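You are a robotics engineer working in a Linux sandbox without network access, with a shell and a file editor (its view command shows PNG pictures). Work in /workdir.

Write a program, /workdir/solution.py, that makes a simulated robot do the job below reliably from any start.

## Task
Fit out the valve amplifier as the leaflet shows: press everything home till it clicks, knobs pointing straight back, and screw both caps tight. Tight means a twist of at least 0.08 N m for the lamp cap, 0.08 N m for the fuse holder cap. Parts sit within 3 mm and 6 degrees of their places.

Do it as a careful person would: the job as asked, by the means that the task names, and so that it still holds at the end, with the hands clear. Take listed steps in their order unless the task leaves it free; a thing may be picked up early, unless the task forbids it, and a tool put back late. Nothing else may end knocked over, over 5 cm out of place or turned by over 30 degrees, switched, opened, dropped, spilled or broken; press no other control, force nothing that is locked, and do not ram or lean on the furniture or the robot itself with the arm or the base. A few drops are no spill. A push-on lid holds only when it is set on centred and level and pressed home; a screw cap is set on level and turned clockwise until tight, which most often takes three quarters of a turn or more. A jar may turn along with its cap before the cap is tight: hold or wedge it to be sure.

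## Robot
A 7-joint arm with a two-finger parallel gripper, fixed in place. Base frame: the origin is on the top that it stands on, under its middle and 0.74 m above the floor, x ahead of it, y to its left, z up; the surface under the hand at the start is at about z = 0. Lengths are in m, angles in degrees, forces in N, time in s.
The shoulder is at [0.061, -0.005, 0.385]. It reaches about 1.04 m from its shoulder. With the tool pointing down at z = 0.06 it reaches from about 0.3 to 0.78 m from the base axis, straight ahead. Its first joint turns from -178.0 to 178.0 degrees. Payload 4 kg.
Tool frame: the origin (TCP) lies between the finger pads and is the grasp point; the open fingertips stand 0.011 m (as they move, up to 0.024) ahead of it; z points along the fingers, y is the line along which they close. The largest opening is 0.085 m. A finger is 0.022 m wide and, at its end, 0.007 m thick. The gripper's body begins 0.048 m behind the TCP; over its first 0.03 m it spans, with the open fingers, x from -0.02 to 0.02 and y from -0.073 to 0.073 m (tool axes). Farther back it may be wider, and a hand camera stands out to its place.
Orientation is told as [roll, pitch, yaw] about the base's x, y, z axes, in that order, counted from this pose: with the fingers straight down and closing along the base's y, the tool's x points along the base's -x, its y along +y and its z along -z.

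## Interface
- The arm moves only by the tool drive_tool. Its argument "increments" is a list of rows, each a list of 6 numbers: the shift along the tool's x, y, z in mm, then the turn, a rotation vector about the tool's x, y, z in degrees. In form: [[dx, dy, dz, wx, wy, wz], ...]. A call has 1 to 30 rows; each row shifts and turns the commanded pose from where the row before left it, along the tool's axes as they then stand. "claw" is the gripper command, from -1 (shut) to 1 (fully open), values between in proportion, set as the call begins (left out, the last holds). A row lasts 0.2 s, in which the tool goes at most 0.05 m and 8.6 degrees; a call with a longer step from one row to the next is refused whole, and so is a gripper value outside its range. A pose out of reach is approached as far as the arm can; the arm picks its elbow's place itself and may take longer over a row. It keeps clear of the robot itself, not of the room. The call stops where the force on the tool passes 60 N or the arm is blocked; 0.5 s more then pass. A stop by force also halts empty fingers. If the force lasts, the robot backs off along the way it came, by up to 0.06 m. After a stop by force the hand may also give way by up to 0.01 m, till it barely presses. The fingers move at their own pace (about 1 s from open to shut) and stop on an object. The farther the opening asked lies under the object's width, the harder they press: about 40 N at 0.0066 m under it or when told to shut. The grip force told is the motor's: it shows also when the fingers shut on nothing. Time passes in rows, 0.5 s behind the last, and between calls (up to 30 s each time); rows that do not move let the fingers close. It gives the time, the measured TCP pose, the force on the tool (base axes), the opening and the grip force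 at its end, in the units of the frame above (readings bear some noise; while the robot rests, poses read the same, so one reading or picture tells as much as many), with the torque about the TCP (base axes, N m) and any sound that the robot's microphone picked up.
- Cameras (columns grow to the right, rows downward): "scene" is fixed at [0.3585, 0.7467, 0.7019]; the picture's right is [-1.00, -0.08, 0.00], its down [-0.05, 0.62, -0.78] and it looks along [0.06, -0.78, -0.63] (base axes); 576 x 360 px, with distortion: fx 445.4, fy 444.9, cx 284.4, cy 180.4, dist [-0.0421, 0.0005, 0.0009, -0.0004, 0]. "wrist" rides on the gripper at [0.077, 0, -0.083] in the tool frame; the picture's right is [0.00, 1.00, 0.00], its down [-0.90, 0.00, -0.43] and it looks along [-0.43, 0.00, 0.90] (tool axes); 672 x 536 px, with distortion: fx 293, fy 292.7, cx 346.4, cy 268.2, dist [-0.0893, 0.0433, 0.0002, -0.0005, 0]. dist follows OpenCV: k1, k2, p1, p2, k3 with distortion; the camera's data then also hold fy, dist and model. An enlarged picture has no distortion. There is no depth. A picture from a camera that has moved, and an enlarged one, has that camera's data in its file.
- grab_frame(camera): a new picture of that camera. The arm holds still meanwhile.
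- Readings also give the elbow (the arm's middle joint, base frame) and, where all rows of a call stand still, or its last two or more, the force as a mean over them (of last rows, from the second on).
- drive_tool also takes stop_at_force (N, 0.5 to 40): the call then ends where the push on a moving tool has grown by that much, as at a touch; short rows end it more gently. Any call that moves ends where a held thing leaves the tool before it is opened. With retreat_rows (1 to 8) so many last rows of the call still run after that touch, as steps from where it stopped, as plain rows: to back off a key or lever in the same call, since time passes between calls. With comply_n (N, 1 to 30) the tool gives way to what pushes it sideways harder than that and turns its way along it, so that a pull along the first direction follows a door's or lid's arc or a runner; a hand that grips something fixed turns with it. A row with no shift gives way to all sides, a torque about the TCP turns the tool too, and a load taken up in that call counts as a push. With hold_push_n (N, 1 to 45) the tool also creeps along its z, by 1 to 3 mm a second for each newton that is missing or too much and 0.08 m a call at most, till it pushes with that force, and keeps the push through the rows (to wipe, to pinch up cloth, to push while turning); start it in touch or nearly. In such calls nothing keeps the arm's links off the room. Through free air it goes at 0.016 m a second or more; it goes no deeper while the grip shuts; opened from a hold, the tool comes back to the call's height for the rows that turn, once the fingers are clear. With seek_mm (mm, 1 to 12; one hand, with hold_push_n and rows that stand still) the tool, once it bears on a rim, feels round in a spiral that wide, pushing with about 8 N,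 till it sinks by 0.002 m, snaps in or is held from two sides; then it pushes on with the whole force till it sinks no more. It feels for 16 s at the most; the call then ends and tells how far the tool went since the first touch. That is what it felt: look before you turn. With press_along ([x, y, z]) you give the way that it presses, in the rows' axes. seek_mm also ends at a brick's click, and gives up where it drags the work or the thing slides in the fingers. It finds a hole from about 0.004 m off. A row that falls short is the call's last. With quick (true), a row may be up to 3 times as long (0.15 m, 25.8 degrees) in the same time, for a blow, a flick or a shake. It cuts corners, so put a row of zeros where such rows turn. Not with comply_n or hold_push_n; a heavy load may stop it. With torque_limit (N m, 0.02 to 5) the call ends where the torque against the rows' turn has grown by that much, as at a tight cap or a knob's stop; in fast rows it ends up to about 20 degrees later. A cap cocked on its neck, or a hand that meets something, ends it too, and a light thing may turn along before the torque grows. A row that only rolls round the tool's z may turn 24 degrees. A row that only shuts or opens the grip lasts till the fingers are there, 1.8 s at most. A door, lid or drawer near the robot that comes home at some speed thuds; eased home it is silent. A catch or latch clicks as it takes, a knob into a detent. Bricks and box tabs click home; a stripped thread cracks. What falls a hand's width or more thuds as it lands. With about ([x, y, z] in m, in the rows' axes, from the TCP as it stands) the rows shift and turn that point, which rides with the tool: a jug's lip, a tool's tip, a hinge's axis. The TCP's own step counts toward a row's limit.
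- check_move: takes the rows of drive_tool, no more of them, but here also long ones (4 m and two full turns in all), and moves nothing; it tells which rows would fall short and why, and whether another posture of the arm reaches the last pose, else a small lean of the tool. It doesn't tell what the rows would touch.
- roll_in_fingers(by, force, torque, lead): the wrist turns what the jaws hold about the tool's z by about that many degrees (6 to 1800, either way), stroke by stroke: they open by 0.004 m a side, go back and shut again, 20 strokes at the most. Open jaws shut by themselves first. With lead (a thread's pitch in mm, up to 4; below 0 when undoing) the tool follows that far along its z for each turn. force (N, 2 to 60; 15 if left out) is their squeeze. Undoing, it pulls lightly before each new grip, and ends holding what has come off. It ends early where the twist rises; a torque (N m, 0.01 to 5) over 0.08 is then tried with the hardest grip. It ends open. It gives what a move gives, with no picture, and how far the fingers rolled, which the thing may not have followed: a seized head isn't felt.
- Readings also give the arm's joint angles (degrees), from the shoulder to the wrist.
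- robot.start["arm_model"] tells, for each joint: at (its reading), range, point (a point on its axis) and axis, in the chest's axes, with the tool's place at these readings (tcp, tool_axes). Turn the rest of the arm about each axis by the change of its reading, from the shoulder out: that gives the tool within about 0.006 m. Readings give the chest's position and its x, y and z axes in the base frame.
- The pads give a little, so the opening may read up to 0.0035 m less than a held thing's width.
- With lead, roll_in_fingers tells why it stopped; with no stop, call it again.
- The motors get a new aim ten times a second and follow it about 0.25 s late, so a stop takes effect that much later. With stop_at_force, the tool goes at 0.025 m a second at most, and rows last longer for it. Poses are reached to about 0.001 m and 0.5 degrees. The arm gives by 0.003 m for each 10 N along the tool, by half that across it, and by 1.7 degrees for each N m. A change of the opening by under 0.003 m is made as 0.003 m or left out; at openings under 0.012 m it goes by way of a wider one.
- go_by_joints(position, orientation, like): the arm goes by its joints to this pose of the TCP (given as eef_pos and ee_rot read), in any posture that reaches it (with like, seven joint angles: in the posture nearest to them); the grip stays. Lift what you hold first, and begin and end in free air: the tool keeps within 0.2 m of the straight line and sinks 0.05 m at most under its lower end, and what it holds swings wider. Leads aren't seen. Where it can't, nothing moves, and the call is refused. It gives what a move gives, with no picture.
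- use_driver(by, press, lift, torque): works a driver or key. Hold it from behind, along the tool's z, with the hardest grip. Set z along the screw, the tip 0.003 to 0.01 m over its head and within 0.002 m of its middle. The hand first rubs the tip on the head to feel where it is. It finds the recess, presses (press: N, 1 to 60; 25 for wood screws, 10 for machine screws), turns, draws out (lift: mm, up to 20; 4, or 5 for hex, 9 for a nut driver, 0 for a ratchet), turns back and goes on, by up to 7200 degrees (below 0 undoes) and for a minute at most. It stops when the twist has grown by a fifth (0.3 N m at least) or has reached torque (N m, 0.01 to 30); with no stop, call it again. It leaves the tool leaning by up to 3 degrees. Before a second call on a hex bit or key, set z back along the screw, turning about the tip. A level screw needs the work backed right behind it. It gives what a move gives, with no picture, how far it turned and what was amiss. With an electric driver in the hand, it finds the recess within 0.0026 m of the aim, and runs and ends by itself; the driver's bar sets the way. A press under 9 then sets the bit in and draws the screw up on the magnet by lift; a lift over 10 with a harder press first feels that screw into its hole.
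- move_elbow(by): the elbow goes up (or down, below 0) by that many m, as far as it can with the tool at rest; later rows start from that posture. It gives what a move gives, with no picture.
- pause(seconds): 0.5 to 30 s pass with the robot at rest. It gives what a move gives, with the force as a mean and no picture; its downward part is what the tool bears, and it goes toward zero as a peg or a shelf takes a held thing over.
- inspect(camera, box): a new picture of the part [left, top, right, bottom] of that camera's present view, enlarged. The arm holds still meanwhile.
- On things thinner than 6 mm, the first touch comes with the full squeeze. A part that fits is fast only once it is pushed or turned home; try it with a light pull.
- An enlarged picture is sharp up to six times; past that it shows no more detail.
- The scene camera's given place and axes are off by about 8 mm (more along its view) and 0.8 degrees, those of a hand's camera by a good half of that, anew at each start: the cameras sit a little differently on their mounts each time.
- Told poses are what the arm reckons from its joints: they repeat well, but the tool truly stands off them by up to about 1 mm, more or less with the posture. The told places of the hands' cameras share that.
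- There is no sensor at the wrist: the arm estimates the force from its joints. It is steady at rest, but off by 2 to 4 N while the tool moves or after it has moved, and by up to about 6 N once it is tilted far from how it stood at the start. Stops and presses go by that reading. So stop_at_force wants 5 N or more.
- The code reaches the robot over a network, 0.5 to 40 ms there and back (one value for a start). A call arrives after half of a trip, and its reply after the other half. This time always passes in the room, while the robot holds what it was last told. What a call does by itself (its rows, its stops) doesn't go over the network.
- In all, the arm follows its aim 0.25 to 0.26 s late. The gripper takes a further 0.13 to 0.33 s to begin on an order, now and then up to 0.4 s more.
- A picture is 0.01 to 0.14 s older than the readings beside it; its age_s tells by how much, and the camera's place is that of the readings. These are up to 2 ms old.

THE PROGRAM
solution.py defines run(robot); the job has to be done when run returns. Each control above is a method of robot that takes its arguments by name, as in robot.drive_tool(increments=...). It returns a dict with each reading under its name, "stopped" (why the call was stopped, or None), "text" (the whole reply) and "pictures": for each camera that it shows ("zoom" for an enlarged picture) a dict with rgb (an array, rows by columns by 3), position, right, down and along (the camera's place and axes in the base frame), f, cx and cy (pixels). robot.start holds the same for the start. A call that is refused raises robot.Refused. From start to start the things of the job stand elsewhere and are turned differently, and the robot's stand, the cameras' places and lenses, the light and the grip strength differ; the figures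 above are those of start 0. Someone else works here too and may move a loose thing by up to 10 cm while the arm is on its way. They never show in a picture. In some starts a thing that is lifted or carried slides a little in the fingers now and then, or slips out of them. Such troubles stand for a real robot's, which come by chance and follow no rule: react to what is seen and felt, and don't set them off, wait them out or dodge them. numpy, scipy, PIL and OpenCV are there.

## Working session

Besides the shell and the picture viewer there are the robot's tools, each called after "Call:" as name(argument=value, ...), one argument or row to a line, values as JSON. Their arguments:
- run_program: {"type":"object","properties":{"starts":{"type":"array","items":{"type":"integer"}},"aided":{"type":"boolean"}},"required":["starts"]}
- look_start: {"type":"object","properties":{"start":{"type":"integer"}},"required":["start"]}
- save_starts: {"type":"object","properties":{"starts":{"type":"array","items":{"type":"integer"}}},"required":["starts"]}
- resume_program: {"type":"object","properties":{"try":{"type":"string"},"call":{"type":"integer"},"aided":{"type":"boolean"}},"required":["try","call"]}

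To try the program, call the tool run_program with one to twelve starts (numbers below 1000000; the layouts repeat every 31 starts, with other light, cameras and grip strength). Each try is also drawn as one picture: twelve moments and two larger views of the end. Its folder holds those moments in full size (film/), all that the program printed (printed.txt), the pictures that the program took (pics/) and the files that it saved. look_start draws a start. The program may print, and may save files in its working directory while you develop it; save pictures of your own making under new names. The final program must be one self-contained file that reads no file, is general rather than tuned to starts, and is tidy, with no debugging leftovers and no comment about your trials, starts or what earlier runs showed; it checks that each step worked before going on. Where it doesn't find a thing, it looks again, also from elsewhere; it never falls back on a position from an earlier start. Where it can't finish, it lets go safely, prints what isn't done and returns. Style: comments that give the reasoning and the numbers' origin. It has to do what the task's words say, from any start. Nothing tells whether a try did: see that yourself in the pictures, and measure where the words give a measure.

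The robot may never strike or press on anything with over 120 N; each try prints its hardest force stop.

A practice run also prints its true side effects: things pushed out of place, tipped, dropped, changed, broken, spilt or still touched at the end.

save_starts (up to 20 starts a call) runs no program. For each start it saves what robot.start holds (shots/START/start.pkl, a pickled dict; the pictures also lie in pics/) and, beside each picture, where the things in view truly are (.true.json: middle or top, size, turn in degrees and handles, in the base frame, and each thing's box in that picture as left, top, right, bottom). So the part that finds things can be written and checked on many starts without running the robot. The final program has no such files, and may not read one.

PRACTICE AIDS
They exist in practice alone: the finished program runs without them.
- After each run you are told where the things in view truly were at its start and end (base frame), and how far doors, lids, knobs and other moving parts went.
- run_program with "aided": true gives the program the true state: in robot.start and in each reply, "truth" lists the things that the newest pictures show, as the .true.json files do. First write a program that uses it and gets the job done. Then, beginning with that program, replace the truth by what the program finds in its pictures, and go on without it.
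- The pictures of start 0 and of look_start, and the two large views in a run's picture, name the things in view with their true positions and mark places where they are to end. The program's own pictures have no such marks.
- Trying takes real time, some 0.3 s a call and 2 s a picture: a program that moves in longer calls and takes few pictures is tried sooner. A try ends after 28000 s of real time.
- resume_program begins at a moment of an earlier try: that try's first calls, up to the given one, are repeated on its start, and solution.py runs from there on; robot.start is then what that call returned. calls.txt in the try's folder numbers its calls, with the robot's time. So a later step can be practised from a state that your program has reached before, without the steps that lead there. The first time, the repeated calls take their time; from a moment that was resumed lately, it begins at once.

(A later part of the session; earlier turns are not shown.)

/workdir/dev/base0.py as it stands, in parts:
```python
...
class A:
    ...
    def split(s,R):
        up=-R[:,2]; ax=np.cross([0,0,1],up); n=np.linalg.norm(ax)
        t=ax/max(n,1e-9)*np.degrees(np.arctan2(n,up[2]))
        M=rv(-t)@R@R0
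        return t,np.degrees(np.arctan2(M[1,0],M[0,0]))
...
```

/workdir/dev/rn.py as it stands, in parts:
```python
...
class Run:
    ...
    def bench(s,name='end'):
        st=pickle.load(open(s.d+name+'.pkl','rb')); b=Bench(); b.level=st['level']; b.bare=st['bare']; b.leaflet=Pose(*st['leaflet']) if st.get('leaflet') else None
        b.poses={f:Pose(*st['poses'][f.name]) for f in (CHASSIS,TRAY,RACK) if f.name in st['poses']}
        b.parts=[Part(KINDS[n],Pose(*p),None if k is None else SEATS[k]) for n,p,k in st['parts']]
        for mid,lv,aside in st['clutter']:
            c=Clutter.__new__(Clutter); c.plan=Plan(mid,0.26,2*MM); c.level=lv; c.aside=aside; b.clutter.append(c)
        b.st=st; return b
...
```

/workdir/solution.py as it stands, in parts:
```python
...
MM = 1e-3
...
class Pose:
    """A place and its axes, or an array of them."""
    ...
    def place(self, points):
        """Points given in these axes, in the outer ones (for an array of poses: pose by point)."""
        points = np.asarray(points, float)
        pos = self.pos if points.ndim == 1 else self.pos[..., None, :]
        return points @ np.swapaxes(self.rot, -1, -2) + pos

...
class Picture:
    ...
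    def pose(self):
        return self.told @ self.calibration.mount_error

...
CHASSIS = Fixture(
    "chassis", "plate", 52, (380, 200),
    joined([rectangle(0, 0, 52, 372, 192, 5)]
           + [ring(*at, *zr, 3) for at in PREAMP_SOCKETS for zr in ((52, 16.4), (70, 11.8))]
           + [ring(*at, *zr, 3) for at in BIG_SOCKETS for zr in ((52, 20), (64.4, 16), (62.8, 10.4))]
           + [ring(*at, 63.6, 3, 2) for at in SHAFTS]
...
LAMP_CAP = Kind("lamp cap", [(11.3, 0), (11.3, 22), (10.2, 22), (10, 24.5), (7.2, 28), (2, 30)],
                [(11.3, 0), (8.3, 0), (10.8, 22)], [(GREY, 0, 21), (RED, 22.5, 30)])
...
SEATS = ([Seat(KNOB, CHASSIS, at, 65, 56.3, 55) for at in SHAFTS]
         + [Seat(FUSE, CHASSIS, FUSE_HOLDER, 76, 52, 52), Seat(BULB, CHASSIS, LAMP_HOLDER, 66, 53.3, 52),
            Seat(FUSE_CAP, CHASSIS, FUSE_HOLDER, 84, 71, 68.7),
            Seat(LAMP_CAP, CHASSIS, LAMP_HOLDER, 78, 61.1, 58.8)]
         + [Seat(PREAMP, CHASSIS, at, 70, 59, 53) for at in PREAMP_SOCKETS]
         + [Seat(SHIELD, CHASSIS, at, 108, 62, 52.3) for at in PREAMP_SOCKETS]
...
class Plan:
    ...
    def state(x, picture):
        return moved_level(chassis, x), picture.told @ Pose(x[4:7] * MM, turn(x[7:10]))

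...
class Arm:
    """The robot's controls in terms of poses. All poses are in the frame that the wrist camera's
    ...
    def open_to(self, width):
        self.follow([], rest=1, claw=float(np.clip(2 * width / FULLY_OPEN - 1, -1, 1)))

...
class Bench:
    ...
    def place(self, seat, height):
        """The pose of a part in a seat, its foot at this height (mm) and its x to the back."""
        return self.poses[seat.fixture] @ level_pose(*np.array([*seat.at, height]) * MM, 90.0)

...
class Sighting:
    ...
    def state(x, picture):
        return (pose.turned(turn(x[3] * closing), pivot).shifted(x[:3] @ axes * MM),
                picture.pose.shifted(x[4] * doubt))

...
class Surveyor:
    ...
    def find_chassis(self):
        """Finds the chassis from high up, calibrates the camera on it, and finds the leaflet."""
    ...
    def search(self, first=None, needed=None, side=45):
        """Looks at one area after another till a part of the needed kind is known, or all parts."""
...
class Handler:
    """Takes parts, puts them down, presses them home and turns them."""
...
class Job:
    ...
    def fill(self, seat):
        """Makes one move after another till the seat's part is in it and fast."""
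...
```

```bash
cd /workdir; ls src; sed -n 1,400p src/90_job.py
```

```text
05_head.py
10_geometry.py
20_robot.py
25_pictures.py
30_things.py
35_parts.py
40_vision.py
50_arm.py
55_bench.py
57_finding.py
60_motion.py
65_grips.py
70_survey.py
80_handling.py
90_job.py
# --------------------------------------------------------------------------------------
# The job
# --------------------------------------------------------------------------------------

POINTER_WITHIN = 5.0  # degrees: the task's 6, less the error of measuring


class Job:
    MOST_MOVES = 24  # for one seat, retries included

    def __init__(self, robot):
        self.arm, self.bench = Arm(robot), Bench()
        self.mover, self.planner = Mover(self.arm, self.bench), Planner(self.bench)
        self.surveyor = Surveyor(self.mover)
        self.handler = Handler(self.surveyor, self.planner)
        self.plans = []  # functions that give the goals for the part in the hand, try by try
        self.stuck = False  # whether it has even failed to be put down anywhere
        self.done = []

    def run(self):
        self.surveyor.find_chassis()
        self.surveyor.search()
        for seat in SEATS:
            self.fill(seat)
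            self.done.append(seat)

    def fill(self, seat):
        """Makes one move after another till the seat's part is in it and fast."""
        trouble, self.planner.failed, self.planner.detours = None, [], 0
        for _ in range(self.MOST_MOVES):
            try:
                if trouble:
                    last, trouble = trouble, None
                    self.recover(last, seat)
                elif self.mover.load:
                    self.unload()
                elif part := self.bench.occupant(seat):
                    if self.fasten(part):
                        return
                else:
                    self.fetch(seat)
            except Trouble as error:
                print(f"{seat.kind.name}: {error}")
                trouble = error
                if isinstance(error, Dropped):
                    self.mover.load = None
        raise Hopeless(f"gave up on the {seat.kind.name}")

    def recover(self, trouble, seat):
        if not self.mover.load and self.arm.width < 0.06:
            self.mover.rise()
            self.arm.open_to(FULLY_OPEN)
        if self.mover.load:
            self.handler.measure_held()
        if trouble.place is None:
            return
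        at_seat = norm((trouble.place - self.bench.place(seat, 0).pos)[:2]) < 0.07
        if at_seat and self.surveyor.missing()[seat.kind] and not self.bench.occupant(seat):
            self.mover.rise()
            if self.surveyor.check_seat(seat):
                return
        self.surveyor.search(trouble.place, seat.kind)

    def fetch(self, seat):
        for side in (45, 0, 22):  # each search looks from other sides
            if not self.bench.loose(seat.kind):
                self.surveyor.search(needed=seat.kind, side=side)
        if not self.bench.loose(seat.kind):
            raise Hopeless(f"no {seat.kind.name} is to be seen")
        planner = self.planner
        transfer = planner.choose(seat)
        if not transfer:
            place = self.bench.loose(seat.kind)[0].middle
            raise Trouble(f"the fingers cannot get at the {seat.kind.name}", place)
        if transfer.goals:
            self.handler.pick(transfer)
            self.plans, self.stuck = [lambda: transfer.goals], False
            if transfer.goals[0].seat is seat:  # a second try, wherever the chassis may be by then
                self.plans.append(lambda: planner.seat_goals(seat))
            else:
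                planner.detours += 1
        else:
            self.handler.drag(transfer)

    def unload(self):
        """Puts the held part where it was meant to go. If that has failed, the part may have been
        misjudged, so it is put down anywhere and examined afresh."""
        if self.plans:
            self.handler.put(self.plans.pop(0)())
        else:
            held = self.handler.held()
            goals = self.planner.standing_goals(held) + self.planner.lying_goals(held)
            goals = [goal for goal in goals if not (goal.seat and self.stuck)]  # a hole is tried once
            self.stuck = True
            part = self.handler.put(goals, wary=False)
            self.bench.parts.remove(part)
            self.surveyor.examine(part)

    def fasten(self, part):
        """Does the next thing that a seated part needs; tells whether it needs no more."""
        seat, handler = part.seat, self.handler
        if seat.kind is KNOB and abs(wrap(self.bench.place(seat, 0).yaw - part.pose.yaw)) > POINTER_WITHIN:
            part.seat, part.clicked = None, False  # it counts as loose again, so it is put on anew
            return False
        if seat.kind in CAPS:
            if not handler.screw_tight(part):
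                raise Trouble("the cap does not get tight")
        elif seat.snug > seat.home and not part.clicked:
            place = part.middle
            # A valve that leans would shoot out from under the fingers.
            if seat.kind in VALVES and not (part := self.surveyor.check_seat(seat)):
                raise Trouble(f"the {seat.kind.name} does not stand straight in its socket", place)
            handler.press_on_top(part)
            if not part.clicked:
                if part := self.surveyor.check_seat(seat):
                    part.seat = None  # likewise
                raise Trouble(f"the {seat.kind.name} does not click", place)
        else:
            return True
        part.pose = Pose(self.bench.place(seat, seat.home).pos, part.pose.rot)
        if seat.kind is KNOB or not part.clicked:
            self.surveyor.glance(part, shift=0.5, rise=1)
        return seat.kind in CAPS

    def finish(self):
        """Leaves nothing in the hand, and the hand well clear."""
        self.plans = []
        for step in (self.unload, self.handler.put_down_here):
            if self.mover.load:
                with contextlib.suppress(Trouble):
                    step()
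        with contextlib.suppress(Trouble):
            self.mover.rise(0.25)
        for seat in SEATS:
            if seat not in self.done:
                print(f"not done: the {seat.kind.name} at {seat.at}")


def run(robot):
    job = Job(robot)
    try:
        job.run()
    except (Trouble, Hopeless) as trouble:
        print(trouble)
    job.finish()
```

```bash
cd /workdir; python3 - <<'E'
from PIL import Image, ImageDraw
import glob
W=Image.new('RGB',(1600,1000))
for i,s in enumerate(range(206,214)):
    f=sorted(glob.glob(f'runs/045_start{s}/film/*.png'))[-1]
    im=Image.open(f).convert('RGB'); print(s,f,im.size)
    w,h=im.size
    im=im.crop((int(w*.22),0,int(w*.72),h)).resize((400,500),Image.LANCZOS)
    ImageDraw.Draw(im).text((4,4),str(s),fill=(255,255,0))
    W.paste(im,(400*(i%4),500*(i//4)))
W.save('view/ends045.png')
E
python3 -m pyflakes solution.py 2>/dev/null | head; grep -n -i -E "\bstart [0-9]|trial|earlier run|debug|open\(|pickle|truth|imwrite|\.save\(" solution.py | head; sed -n 1,45p solution.py
```

```text
206 runs/045_start206/film/11_1129s.png (640, 400)
207 runs/045_start207/film/11_1427s.png (640, 400)
208 runs/045_start208/film/11_1339s.png (640, 400)
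209 runs/045_start209/film/11_1203s.png (640, 400)
210 runs/045_start210/film/11_1303s.png (640, 400)
211 runs/045_start211/film/11_1225s.png (640, 400)
212 runs/045_start212/film/11_1521s.png (640, 400)
213 runs/045_start213/film/11_1288s.png (640, 400)
863:    """The step (in spreads) that lays most points on edges, by random trials that close in on the
1391:        # So many trials make chance fits better by 0.07, and more so where little of a part is in sight.
2283:        bench, trials = self.bench, []
2291:            trials.append((pose, [fit_part(pictures, seat.kind, bench.place(seat, seat.home), bench.things(),
2294:        bench.poses[fixture], sightings = max(trials, key=lambda trial: sum(s.score for s in trial[1]))
"""Fits out the valve amplifier, in the leaflet's order: six knobs, the fuse and the bulb, their two
caps, three preamp valves, their shields, two power valves and the rectifier.

All is found with the wrist camera. It is calibrated on the chassis, whose shape is known; then
models of the tray, the rack and the parts are fitted to the edges in its pictures. Parts that have
toppled or rolled away are sought by their colours. For each part a planner picks a grip that clears
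everything known, both where the part is and at its seat, if need be by way of a free place.

Each step is checked: a grasp by the opening and by a picture of the part in the hand, a push fit by
its click, a knob by its pointer, and a cap by the twist that it bears. After any mishap the robot
looks again and plans anew.
"""
import collections
import contextlib
import functools
import itertools
from dataclasses import dataclass, field

import cv2
import numpy as np
from scipy.spatial.transform import Rotation

MM = 1e-3
X, Y, UP = np.eye(3)
POINTING_DOWN = np.diag([-1.0, 1.0, -1.0])  # the tool's axes at roll = pitch = yaw = 0


class Trouble(Exception):
    """A step did not work out. Around `place`, if given, things may not be as they were."""

    def __init__(self, what, place=None):
        super().__init__(what)
        self.place = place


class Dropped(Trouble):
    """The part in the hand has slipped out."""


class Hopeless(Exception):
    """The job cannot be finished."""


# --------------------------------------------------------------------------------------
# Geometry. Lengths are in m and angles in degrees, save in tables marked as mm.
```

View /workdir/view/ends045.png

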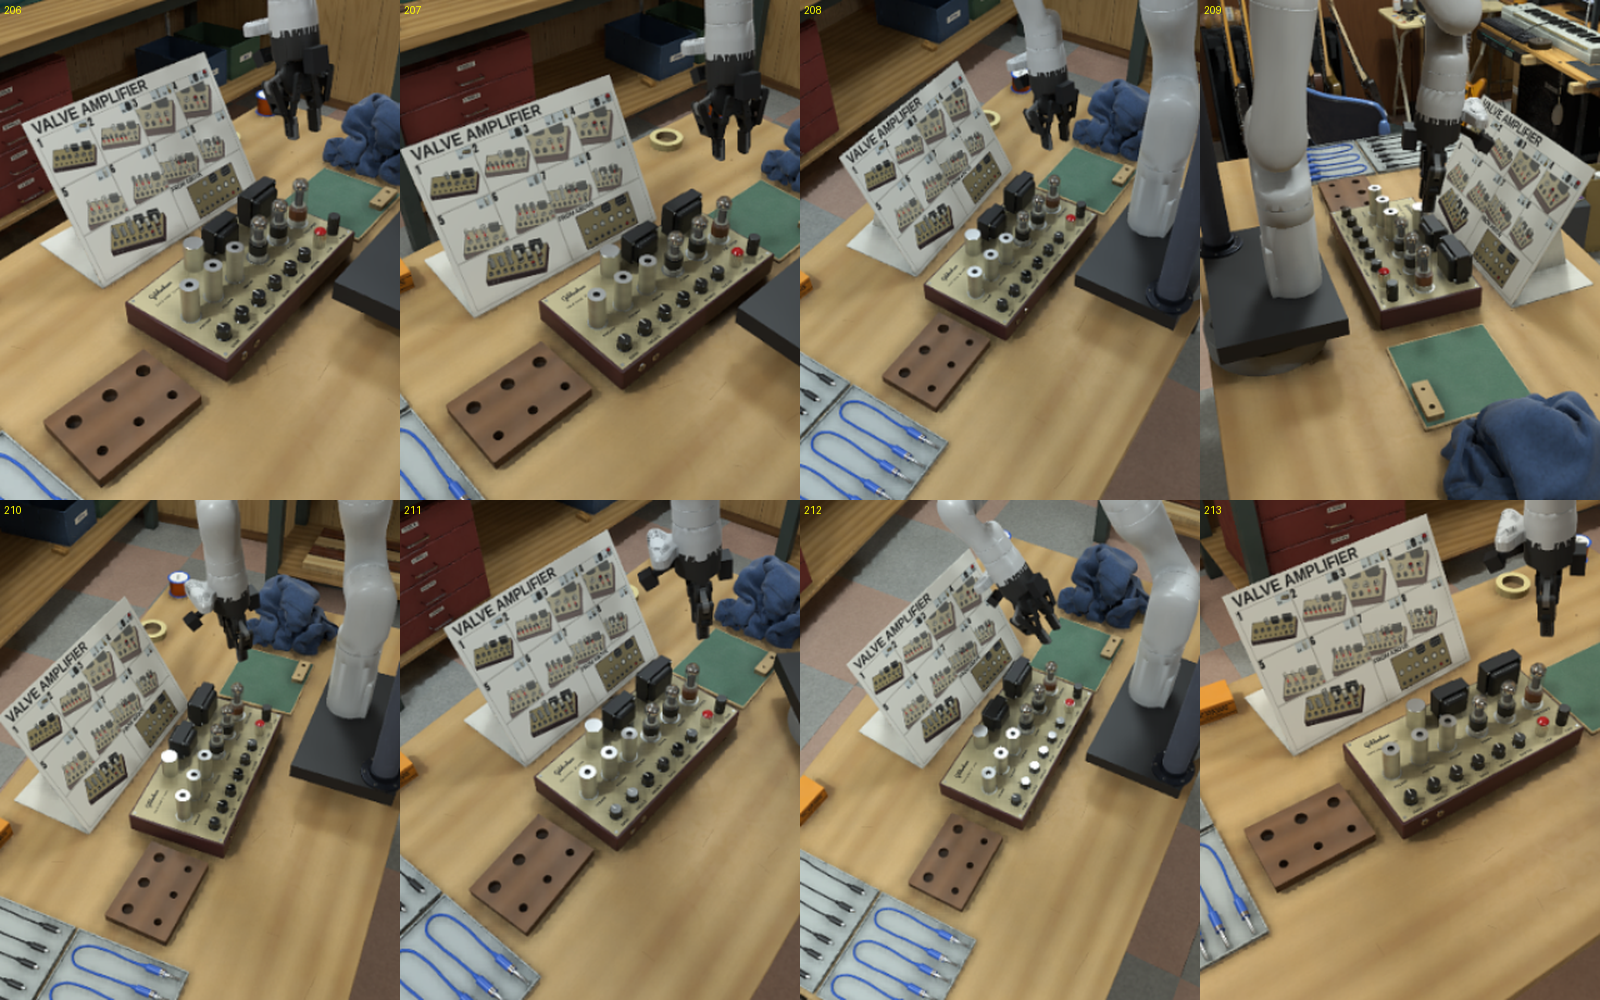

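```bash
cd /workdir; echo; awk '/def screw_tight/,/def put_down_here|^class /' solution.py | head -110
```

```text
    def screw_tight(self, part):
        """Screws a cap on, stroke by stroke, till the fingers slip on it.

        The tool leans where it must, so each stroke swings it about the cap's axis. The torque
        reading is off by 0.1 N m or so after a move, but steady at rest, so the twist on the cap is
        what it loses when the fingers open. Slipping pads give 0.2 to 0.4 N m."""
        arm, axis = self.arm, self.bench.place(part.seat, 0).pos
        start, width, sweep = self.planner.stroke(part, 105)
        way = self.stand_off(start, part)
        opening = min(self.opening(start.turned(about(UP, -sweep * share), axis), width, part)
                      for share in (0, 0.5, 1))
        arm.open_to(opening)
        self.approach(start, way)
        self.feel_to(start, way)
        twists = []

        def swung(tool, first, last):
            angles = np.linspace(first, last, int(np.ceil(abs(last - first) / 7)) + 1)[1:]
            return [tool.turned(about(UP, -angle), axis) for angle in angles]

        def torque():
            return arm.reading["ft_torque"][2] + np.cross(arm.tool.pos - axis, arm.reading["ft_force"])[2]

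        for count in range(MOST_STROKES):
            angle = min(sweep, max(THREAD_ANGLE - part.turned, LAST_STROKES + 7 * len(twists)))
            part.turned += angle
            self.grip(start, width, part)
            if count:
                arm.follow(swung(start, 0, angle))
            else:  # pressed down at first, so that the thread takes
                arm.push_down(6, swung(arm.tool, 0, angle))
                arm.push_down(2, rest=2)
            gripping = torque()
            arm.open_to(opening)
            if part.turned > THREAD_ANGLE:  # any earlier, a twist is a chance reading
                twists.append(gripping - torque())
            else:
                start = start.shifted(-UP * THREAD_PITCH * angle / 360)
            if tight := len(twists) >= 4 and np.mean(twists[-4:]) > TIGHT:
                break
            arm.follow(swung(start, angle, 0))
            arm.settle(start, 0.6 * MM)
        arm.glide(arm.tool.shifted(way), 0.01)
        return tight


# --------------------------------------------------------------------------------------
# The job
# --------------------------------------------------------------------------------------

POINTER_WITHIN = 5.0  # degrees: the task's 6, less the error of measuring


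class Job:
```

```bash
cd /workdir; for s in 210 212 213; do echo == $s; tail -2 runs/045_start$s/calls.txt; grep -c roll runs/045_start$s/calls.txt; done; cat dev/dev.py | head -90; cat build.sh
```

```text
== 210
825 1301.5 s drive_tool
826 1303.0 s drive_tool
0
== 212
950 1519.3 s drive_tool
951 1520.7 s drive_tool
0
== 213
824 1286.2 s drive_tool
825 1287.5 s drive_tool
0


# ---------------- development wrapper ----------------
import pickle, time, sys, traceback
TN={'knob':'amplifier knob','fuse':'mains fuse','bulb':'pilot bulb','shield':'valve shield','rectifier':'rectifier valve'}
class Spy:
    def __init__(s, robot):
        s.r=robot; s.start=robot.start; s.Refused=robot.Refused; s.n=0; s.f=open('log.txt','w'); s.e=open('ev.txt','w'); s.last=robot.start; s.truth=[]; s.widths={}; s.truths={}
    def ev(s,*a):
        print(s.n,'t%.0f'%s.last['time'],*a,file=s.e,flush=True); print('   #',*a,file=s.f,flush=True)
    def __getattr__(s,name):
        def call(**k):
            s.n+=1
            try: r=getattr(s.r,name)(**k)
            except s.Refused as e:
                print(s.n,name,'REFUSED',e,file=s.f); raise
            if name in('grab_frame','inspect'):
                s.truth=r.get('truth',[]); s.widths[s.n]=s.last['width']; s.truths[s.n]=s.truth; print(s.n,name,file=s.f)
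            elif 'eef_pos' in r:
                s.last=r
                kk={a:(b if a!='increments' else len(b)) for a,b in k.items() if a not in('like','position','orientation','press_along')}
                kk=' '.join('%s=%s'%(a[:5],round(b,2)) for a,b in kk.items())
                print(s.n,name[:5],kk,'t',r['time'],np.round(np.array(r['eef_pos'])*1e3,1).tolist(),np.round(r['ee_rot']).astype(int).tolist(),'F',r['ft_force'],'Tz',r['ft_torque'][2],'w',round(r['width']*1e3,1),round(r['gripper_force']),'q',[round(x) for x in r['joint angles']],r.get('heard') or '',(r['stopped'] or '')[:70],file=s.f,flush=True)
                if r.get('heard') and 'snap' not in str(r['heard']): s.ev('HEARD',r['heard'])
                if r['stopped'] and 'as was asked' not in r['stopped']: s.ev('STOP',r['stopped'][:110])
            return r
        return call
def mm(v): return '(%s)'%' '.join('%.1f'%x for x in np.asarray(v)*1e3)
def pdesc(p): return '%s %s %s'%(p.kind.name,'(%d %d %d)'%tuple(p.middle*1e3),'up%.0f'%angle_between(p.pose.axis,UP) if p.upright else 'LY%.0f/%.0f'%(bearing(p.pose.axis),angle_between(p.pose.axis,UP)))
def terr(R,p):
    T=[t for t in R.truth if t['name']==TN.get(p.kind.name,p.kind.name)]
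    if not T: return ''
    t=min(T,key=lambda t:norm(t['centre']-p.middle)); d=p.middle-t['centre']
    return 'T%s/%s'%(mm(d),t['tilt']) if norm(d)<0.03 else ''
def snap(job,name):
    b=job.bench; pk=lambda P:(np.array(P.pos),np.array(P.rot)); c=job.arm.calibration
    pickle.dump(dict(parts=[(p.kind.name,pk(p.pose),SEATS.index(p.seat) if p.seat else None) for p in b.parts],poses={f.name:pk(p) for f,p in b.poses.items()},
      clutter=[(c_.plan.middle,c_.level,c_.aside) for c_ in b.clutter],level=b.level,bare=b.bare,leaflet=b.leaflet and pk(b.leaflet),err=pk(c.mount_error),mount=pk(c.mount),plate=c.plate_rgb,widths=job.arm.robot.widths,truths=job.arm.robot.truths if name=='end' else {},
      load=(job.mover.load.kind.name,pk(job.mover.load.pose)) if job.mover.load else None,tool=pk(job.arm.tool),failed=[pk(p) for p in job.planner.failed]),open(name+'.pkl','wb'))
def hook(owner,name,after=None,before=None):
    f=getattr(owner,name) if not isinstance(owner,dict) else owner[name]
    def g(*a,**k):
        c=before(*a,**k) if before else None
        r=f(*a,**k)
        if after: after(r,c,*a,**k)
        return r
    if isinstance(owner,dict): owner[name]=g
    else: setattr(owner,name,g)
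def run(robot):
    R=Spy(robot); job=Job(R); G=globals(); last={}; ev=R.ev; cpu=time.process_time(); troubles=[]
    def keep(key): return lambda r,c,*a,**k: last.__setitem__(key,r)
    for n in('fit_part','fit_either_way','fit_held','fit_fixture','along_pointer'): hook(G,n,keep(n))
    hook(G,'fit_leaning',lambda r,c,*a:(last.__setitem__('fit_either_way',r),r.certainty>0.4 and ev('  leaning fit %.2f'%r.certainty)))
    ups=[]; hook(G,'fit_part',lambda r,c,*a,**k:len(a)==7 and ups.append(r))
    def seatchk(r,c,s,seat):
        u=max(ups,key=lambda x:x.score); ups.clear(); l=last.pop('fit_either_way',None); new=[p for p in s.bench.parts if p not in c]
        ev('check_seat',seat.kind.name,'IN' if r else 'LOOSE' if new else 'empty','up %.2f/%.0f'%(u.certainty,angle_between(u.part.pose.axis,UP)),'lean %.2f/%.0f'%(l.certainty,angle_between(l.part.pose.axis,UP)) if l else '',terr(R,new[0]) if new else '')
    hook(Surveyor,'check_seat',seatchk,lambda s,seat:(last.pop('fit_either_way',None),list(s.bench.parts))[1])
    sc=lambda s:'%d/%d'%(s.edges*100,s.tints*100)
    hook(G,'calibrate',lambda r,c,*a:ev('calib',mm(r[0].pos),rotvec_of(r[0].rot).round(2),'chassis',mm(r[1].pos),'%.1f s%.2f'%(r[1].yaw,r[2])))
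    hook(Arm,'align',lambda r,c,s,*a:ev('align',mm(s.offset),mm(s.calibration.mount.pos)))
    hook(Surveyor,'study',lambda r,c,s,p,side:ev('study',mm(p[:2]),'missing',{k.name:n for k,n in s.missing().items()}))
    hook(Surveyor,'locate',lambda r,c,s,f,*a:r and ev('located',f.name,mm(s.bench.poses[f].pos),'%.1f'%s.bench.poses[f].yaw))
    hook(Surveyor,'examine',lambda r,c,s,p:ev('examine',pdesc(last['fit_either_way'].part),sc(last['fit_either_way']),'ok' if last['fit_either_way'].certainty>0.46 else 'NO',terr(R,last['fit_either_way'].part)))
    hook(Surveyor,'search',lambda r,c,*a,**k:snap(job,'s%04d'%R.n))
    hook(Surveyor,'confirm',lambda r,c,s,p,P,**k:(len(P)==1 or not r or 'shift' in k) and ev(' glance%s'%(len(P) if len(P)>1 else ''),p.kind.name,sc(last['fit_part']),'d',mm(last['fit_part'].part.pose.pos-c.pos),'a%.1f'%angle_between(c.axis,last['fit_part'].part.pose.axis),'z%.1f'%(p.pose.pos[2]*1e3),
         ('ptr %.1f%s'%(wrap(p.pose.yaw-job.bench.poses[CHASSIS].yaw-90),'' if last.get('along_pointer') else '?')) if p.kind is KNOB else '',terr(R,p),'' if r else 'FAIL'),lambda s,p,P,**k:p.pose)
    def tdesc(T):
        if not T: return None
        tool=T.part.pose@T.grip
        if not T.goals: return '%s c%.1f DRAG %s tilt%.0f'%(pdesc(T.part),T.cost,mm(T.drag),angle_between(tool.axis,-UP))
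        g=T.goals[0]
        return '%s c%.1f %sa%.0f h%.0f tilt%.0f -> %s'%(pdesc(T.part),T.cost,'END ' if abs(T.grip.rot[2,1])>.7 else '',angle_between(T.grip.axis,-UP),T.grip.place([0,0,tip_reach(T.width)])[2]*1e3,angle_between(tool.axis,-UP),'seat' if g.seat and g.seat.fixture is CHASSIS else 'stand' if g.pose.axis[2]>.7 else 'lay')
    def planned(r,c,*a,**k):
        ev('PLAN',tdesc(r),'cpu%.0f'%(time.process_time()-c))
        if not r or r.cost>6: snap(job,'p%04d'%R.n)
    for n in('choose',): hook(Planner,n,planned,lambda *a,**k:time.process_time())
    hook(Planner,'stroke',lambda r,c,*a:ev(' stroke tilt%.0f sweep%.0f'%(angle_between(r[0].axis,-UP),r[2])))
    hook(Handler,'grip',lambda r,c,s,tool,w,p:p.seat or ev(' grip w%.1f/%.1f f%.0f'%(s.arm.width*1e3,w*1e3,s.arm.reading['gripper_force']),'off',mm(tool.local(s.arm.tool.pos))))
    hook(Handler,'sound',lambda r,c,s,tool,p:ev(' sound dz%.1f tool%.1f'%((p.middle[2]-c)*1e3,(s.arm.tool.pos[2]-tool.pos[2])*1e3)),lambda s,tool,p:p.middle[2])
    def held(r,c,s,**k):
        if 'fit_held' not in last: return
        S=last.pop('fit_held'); d=(s.arm.tool@c).inverse()@S.part.pose
        ev(' held',sc(S),'d',mm(S.part.pose.pos-(s.arm.tool@c).pos),'a%.1f'%angle_between(d.axis,UP),('spin%.1f%s'%((c.inverse()@s.mover.load.pose).yaw,'' if last.get('along_pointer') else '?')) if S.part.kind is KNOB else '','TAKEN' if norm(c.pos-s.mover.load.pose.pos)>1e-5 else '',terr(R,S.part))
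    hook(Handler,'measure_held',held,lambda s,**k:s.mover.load.pose)
    hook(Handler,'refit',lambda r,c,s,f:ev(' refit s%.2f'%last['fit_fixture'][1],mm((r@c).pos-c.pos),'%.2f'%r.yaw),lambda s,f:s.bench.poses[f])
    hook(Handler,'insert',lambda r,c,s,g,t:ev(' inserted foot',mm(s.held().pose.pos-s.bench.place(g.seat,0).pos),'clicks',s.arm.clicks-c),lambda s,*a:s.arm.clicks)
    hook(Handler,'press_on_top',lambda r,c,s,p:ev(' top press',p.clicked))
    hook(Handler,'true_pointer',lambda r,c,s,seat:ev(' trued by %.1f'%wrap(s.arm.tool.yaw-c),'left',last['along_pointer'] and round(wrap(last['along_pointer'].yaw-s.bench.place(seat,0).yaw),1)),lambda s,seat:s.arm.tool.yaw)
    hook(Mover,'cross_over',lambda r,c,s,g,q,f:r or ev(' NOCROSS',mm(g.pos),'tilt%.0f'%angle_between(g.axis,-UP),q.round(),s.arm.joints.round()))
#!/bin/bash
cd /workdir; cat src/*.py > dev/sol.py; [ "$1" = "-n" ] || cat src/*.py "$@" > solution.py
```

```bash
cd /workdir; grep -n -E "^(MOST_STROKES|THREAD_ANGLE|LAST_STROKES|THREAD_PITCH|TIGHT)" -B2 -A1 solution.py; ls runs | awk -F_ '{print $1}' | uniq -c | tail -22; ls dev; sed -n 90,140p dev/dev.py
```

```text
2409-# grow in small steps, for the hand jolts when a part snaps home.
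2410-PUSHES_IN_HAND, PUSHES_ON_TOP = (16, 26), (20, 26, 32, 38, 45)
2411:THREAD_PITCH, THREAD_ANGLE = 0.75 * MM, 1050  # both caps get tight after about three turns
2412:MOST_STROKES = 40
2413-# Pads that slip on a tight cap creep off it, by up to 1 mm in 8 degrees, so the last strokes begin
2414-# short. They grow while the twist is in doubt, for longer ones show it better.
2415:LAST_STROKES = 42
2416:TIGHT = 0.16  # N m, as the mean of four strokes: the task's 0.08, and twice that mean's error
2417-
      8 023
      8 024
      2 025
      8 026
      8 027
      8 028
      8 029
      8 031
      8 032
      8 033
      8 034
      8 035
      8 036
      8 037
      8 038
      8 039
      4 040
      8 041
      4 042
      6 043
      8 044
      8 045
ba.pkl
ba.py
ba2.py
base0.py
bench0.pkl
bench10.pkl
bench13.pkl
bench16.pkl
bench17.pkl
bench19.pkl
bench22.pkl
bench25.pkl
bench26.pkl
bench28.pkl
bench5.pkl
bench9.pkl
bn.py
c1.pkl
c1.py
c2.py
cal191.pkl
clean_036.py
clean_044.py
d1.py
d2.py
data.py
dev.py
e1.py
e10.py
e2.py
e3.py
e4.pkl
e4.py
e5.py
e6.py
e7.py
e8.py
e9.py
ed.py
ends.pkl
exp.py
f1.py
f2.py
f3.py
g1.py
g2.py
g3.py
g4.py
g5.py
h1.py
h2.py
h3.py
h5.py
k1.py
k2.pkl
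k2.py
k3.pkl
k3.py
k4.py
k5.py
k6.py
k7.py
k8.py
k9.py
l1.py
l2.py
l3.py
l4.py
l5.py
l6.py
n1.py
n2.py
n3.py
o1.py
o2.py
o3.py
o4.py
p1.py
p2.py
p3.py
plan.py
plate.py
prof.py
r1.pkl
r1.py
r2.py
rect.py
rn.py
sheet.py
sol.py
sol_old.py
stuck.txt
sv.py
t.py
tools.py
views29.py
x1.py
x2.py
x3.py
x4.py
x5.py
x6.py
    hook(Mover,'cross_over',lambda r,c,s,g,q,f:r or ev(' NOCROSS',mm(g.pos),'tilt%.0f'%angle_between(g.axis,-UP),q.round(),s.arm.joints.round()))
    hook(Handler,'screw_tight',lambda r,c,s,p:ev(' screwed',r))
    def rec(s,t,seat): ev('TROUBLE',t); troubles.append('%d:%s'%(R.n,str(t)[:40])); snap(job,'t%04d'%R.n)
    hook(Job,'recover',None,rec)
    hook(Job,'fill',None,lambda s,seat:ev('== seat',SEATS.index(seat),seat.kind.name))
    G['print']=lambda *a,**k:__import__('builtins').print(*a,**k) if 'file' in k else None
    try:
        try: experiment(job,R) if "experiment" in G else job.run()
        except (Trouble,Hopeless) as t: ev('GAVE UP',t)
        job.finish()
    except Exception: ev('EXC',traceback.format_exc()); sys.stdout.write(traceback.format_exc()[-400:])
    snap(job,'end'); del G['print']
    print('done',len(job.done),'t%.0f'%R.last['time'],'cpu%.0f'%(time.process_time()-cpu),'calls',R.n,'rss',__import__('resource').getrusage(0).ru_maxrss//1024,len(troubles),'troubles',' | '.join(troubles[:3]))
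```

```bash
cd /workdir; python3 - <<'E'
# find runs of drive_tool calls (the cap strokes)
for s in (206,209,210,212,213):
    L=[l.split() for l in open(f'runs/045_start{s}/calls.txt')]
    runs=[];a=None
    for l in L:
        if l[3]=='drive_tool':
            if a is None: a=int(l[0])
            b=int(l[0])
        else:
            if a is not None and b-a>30: runs.append((a,b,b-a+1))
            a=None
    print(s,runs)
E
cat shots/*/pics/000_scene.true.json 2>/dev/null | head -c 700
```

```text
206 [(319, 399, 81), (420, 494, 75)]
209 [(380, 453, 74), (478, 555, 78)]
210 [(375, 458, 84), (479, 562, 84)]
212 [(360, 450, 91), (485, 572, 88)]
213 [(419, 495, 77), (516, 595, 80)]
{"time_s": 0.0, "things": [{"name": "amplifier chassis", "centre": [0.356, -0.034, 0.057], "size": [0.38, 0.2, 0.114], "yaw": -135.0, "tilt": 0, "foot_top_z": [0.0, 0.114], "box": [220, 131, 402, 277]}, {"name": "preamp valve", "centre": [0.588, 0.245, 0.041], "size": [0.021, 0.021, 0.055], "yaw": -136.0, "tilt": 0, "foot_top_z": [0.013, 0.068], "box": [172, 280, 187, 303]}, {"name": "valve shield", "centre": [0.211, -0.281, 0.039], "size": [0.029, 0.029, 0.062], "yaw": -135.0, "tilt": 0, "foot_top_z": [0.008, 0.07], "box": [364, 128, 378, 154]}, {"name": "preamp valve", "centre": [0.543, 0.267, 0.011], "size": [0.021, 0.021, 0.055], "yaw": -145.0, "tilt": 90, "foot_top_z": [0.0, 0.021], "bo
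```

```bash
cd /workdir; cat dev/x6.py | head -50; grep -n "^SEATS" -A16 solution.py; awk '/    def grip\(self/,/    def sound/' solution.py | head -50; awk '/    def follow\(self/,/    def settle/' solution.py | head -60
```

```text
# experiment: valves are let go leaning in their sockets
def experiment(job,R):
    arm,mv=job.arm,job.mover
    rng=np.random.default_rng(int(R.start['pictures']['wrist']['rgb'].sum())%100000)
    count=collections.Counter(); now=[None]; lost=[]
    push=Handler.push_till_click
    def leaning(s,forces,too_deep):
        seat=SEATS[now[0]]
        if mv.load and seat.kind in (PREAMP,POWER,RECTIFIER) and count[now[0]]<1 and now[0]!=17 and forces is PUSHES_IN_HAND:
            count[now[0]]+=1
            belief=mv.load.pose
            arm.glide(arm.tool.shifted(UP*(2 if seat.kind is PREAMP else 1.5)*MM))
            a=rng.uniform(3,18) if seat.kind is PREAMP else rng.uniform(7,12)
            sign=1 if (arm.tool.rot[:,0][2]<0) else -1
            tool=min((arm.tool.turned(turn(k*a*arm.tool.rot[:,1]),job.bench.place(seat,seat.mouth).pos) for k in (1,-1)),key=lambda t:job.planner.rate(t[None],s.width)[0])
            upright=arm.tool@belief
            arm.glide(tool,0.003)
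            arm.glide(arm.tool.shifted(-UP*4*MM),0.002,stop_at_force=6)
            mv.load.pose=arm.tool.inverse()@upright
            R.ev('LEAN',seat.kind.name,'%.1f'%a)
            return False
        return push(s,forces,too_deep)
    Handler.push_till_click=leaning
    job.surveyor.find_chassis(); job.surveyor.search()
    for k,seat in enumerate(SEATS):
        now[0]=k
        if k in (0,4,6,7,8,9,11,14,17,18): job.mover.rise(); job.surveyor.check_seat(seat)
        if k in (0,1,2,3,5,8,9,13,15): continue
        try: job.fill(seat); job.done.append(seat)
        except Hopeless as t:
            R.ev('GAVE UP',t); lost.append(k); job.plans=[]
            for step in (job.unload,job.handler.put_down_here):
                if mv.load:
                    with contextlib.suppress(Trouble): step()
            if len(lost)>1: break
    sys.stdout.write('lost %s\n'%lost)
756:SEATS = ([Seat(KNOB, CHASSIS, at, 65, 56.3, 55) for at in SHAFTS]
757-         + [Seat(FUSE, CHASSIS, FUSE_HOLDER, 76, 52, 52), Seat(BULB, CHASSIS, LAMP_HOLDER, 66, 53.3, 52),
758-            Seat(FUSE_CAP, CHASSIS, FUSE_HOLDER, 84, 71, 68.7),
759-            Seat(LAMP_CAP, CHASSIS, LAMP_HOLDER, 78, 61.1, 58.8)]
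760-         + [Seat(PREAMP, CHASSIS, at, 70, 59, 53) for at in PREAMP_SOCKETS]
761-         + [Seat(SHIELD, CHASSIS, at, 108, 62, 52.3) for at in PREAMP_SOCKETS]
762-         + [Seat(kind, CHASSIS, at, 64.4, 61.9, 53.3)
763-            for kind, at in zip((POWER, POWER, RECTIFIER), BIG_SOCKETS)])
764-CAPS, SLIM, VALVES = (FUSE_CAP, LAMP_CAP), (FUSE, BULB), (PREAMP, POWER, RECTIFIER)
765-
766-# Where the parts are kept, unless they have toppled.
767-STORES = ([Seat(KNOB, TRAY, at, 8, 8, 8)
768-           for at in ((-68, 18), (-6, 18), (56, 18), (-56, -25), (6, -25), (68, -25))]
769-          + [Seat(FUSE, TRAY, FUSE_HOLE, 18, 8, 8), Seat(BULB, TRAY, BULB_HOLE, 18, 8, 8),
770-             Seat(FUSE_CAP, TRAY, (-22, -70), 8, 8, 8), Seat(LAMP_CAP, TRAY, (-70, -70), 8, 8, 8)]
771-          + [Seat(SHIELD, TRAY, (x, 68), 8, 8, 8) for x in (-65, 0, 65)]
772-          + [Seat(PREAMP, RACK, at, 20, 13, 13) for at in SMALL_HOLES]
    def grip(self, tool, width, part):
        """Shuts the fingers on a part, and checks by their opening that they hold it."""
        opening = self.arm.width
        self.arm.open_to(width - 13 * MM)  # the full squeeze, but they cannot snap shut on losing it
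        if not -3.5 * MM < self.arm.width - width < 2.5 * MM:  # the pads give by up to 3.5 mm
            self.arm.open_to(opening)
            self.arm.glide(self.arm.tool.shifted(self.stand_off(tool, part)), 0.01)
            self.planner.failed.append(tool)
            raise Trouble(f"the fingers did not get hold of the {part.kind.name}", part.middle)

    def hover(self, transfer, opening):
        """Goes over a part and checks its place. Gives the tool's pose on it, and the way out."""
        part, before = transfer.part, transfer.part.pose
        tool = before @ transfer.grip
        way = self.stand_off(tool, part)
        self.arm.open_to(opening)
        self.approach(tool, way)
        self.surveyor.glance(part, rise=0.15, lean=0.3, swing=3)
        if norm(part.pose.pos - before.pos) > 3 * MM:
            raise Trouble(f"the {part.kind.name} has shifted")
        if not self.arm.is_at(tool.shifted(way)):
            self.approach(tool, way)
        tool = tool.turned(least_turn(before.axis, part.pose.axis), before.pos)
        return tool.shifted(part.pose.pos - before.pos), way

    def drag(self, transfer):
        """The fingertips grip better than the bench does, so the part goes along with them."""
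        arm, part = self.arm, transfer.part
        tool, way = self.hover(transfer, transfer.width)
        self.feel_to(tool.shifted(UP * MM), way)
        arm.push_down(DRAGGING, rest=6)
        rows = straight_way(arm.tool, arm.tool.shifted(transfer.drag), 0.004)
        arm.push_down(DRAGGING, list(rows), stop_at_force=15)
        arm.glide(arm.tool.shifted(way), 0.01)
        part.pose = part.pose.shifted(transfer.drag)
        self.planner.failed.append(tool)  # in case that it has stayed behind
        self.surveyor.glance(part, shift=3, swing=10)

    def pick(self, transfer):
        arm, part = self.arm, transfer.part
        tool, way = self.hover(transfer, self.opening(part.pose @ transfer.grip, transfer.width, part))
        self.feel_to(tool, way)
        if part.lying:
            self.sound(tool, part)
        self.grip(tool, transfer.width, part)
        self.bench.parts.remove(part)
        self.mover.load = self.centred(Part(part.kind, arm.tool.inverse() @ part.pose))
        self.width = transfer.width
        arm.glide(arm.tool.shifted(UP * 0.02), 0.005)
        self.check_held()
    def follow(self, poses, rest=0, **options):
        """Drives through the poses, one row each. Returns why it was stopped, or None.
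        Rows count from the measured pose, so whatever the last move left over is made up."""
        steps = [a.inverse() @ b for a, b in zip([self.tool, *poses], poses)]
        rows = [[*map(float, step.pos / MM), *map(float, rotvec_of(step.rot))] for step in steps]
        rows += [STILL] * rest
        for first in range(0, len(rows), 30):
            stopped = self.call("drive_tool", increments=rows[first:first + 30], **options)["stopped"]
            if stopped:
                return stopped
        return None

    def glide(self, goal, step=0.03, **options):
        """Drives straight to a pose in rows of at most `step`."""
        return self.follow(list(straight_way(self.tool, goal, step)), **options)

    def settle(self, goal, within=0.35 * MM):
```

```bash
cd /workdir; cat > dev/x7.py <<'E'

# experiment: true angle of the caps, stroke by stroke, and beyond the point where they are called tight
def experiment(job,R):
    arm=job.arm; out=open('caps.txt','w'); G=globals()
    def true(name):
        for cam in ('wrist','scene'):
            T=[t for t in R.r.grab_frame(camera=cam).get('truth',[]) if t['name']==name]
            if T: return T[0]
    orig=Handler.screw_tight; open_to=Arm.open_to; state={}
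    def opening(s,w,*a,**k):
        before=(s.width,s.reading['ft_torque'][2]); r=open_to(s,w,*a,**k)
        if state and s.width>before[0]+2*MM and state['part'].turned>800:
            t=true(state['name'])
            print(state['name'],state['tag'],'asked %.0f'%state['part'].turned,'dTz %.2f'%(before[1]-s.reading['ft_torque'][2]),t and (t['yaw'],t['centre'][2],t['tilt'],{a:b for a,b in t.items() if a not in('name','centre','size','yaw','tilt','box')}),file=out,flush=True)
        return r
    Arm.open_to=opening
    def screw(s,part):
        state.update(part=part,name='lamp cap' if part.kind is LAMP_CAP else 'fuse holder cap',tag='job')
        r=orig(s,part); print('called tight',r,file=out,flush=True)
        part.pose=Pose(s.bench.place(part.seat,part.seat.home).pos,part.pose.rot)
        state['tag']='extra'; orig(s,part); state.clear()
        return r
    Handler.screw_tight=screw
    job.surveyor.find_chassis(); job.surveyor.search()
    print('chassis',job.bench.poses[CHASSIS].yaw,file=out)
    for seat in SEATS[6:10]: job.fill(seat); job.done.append(seat)
E
./build.sh dev/dev.py dev/x7.py; python3 -c "import ast;ast.parse(open('solution.py').read())"
```

```text
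(no output)
```

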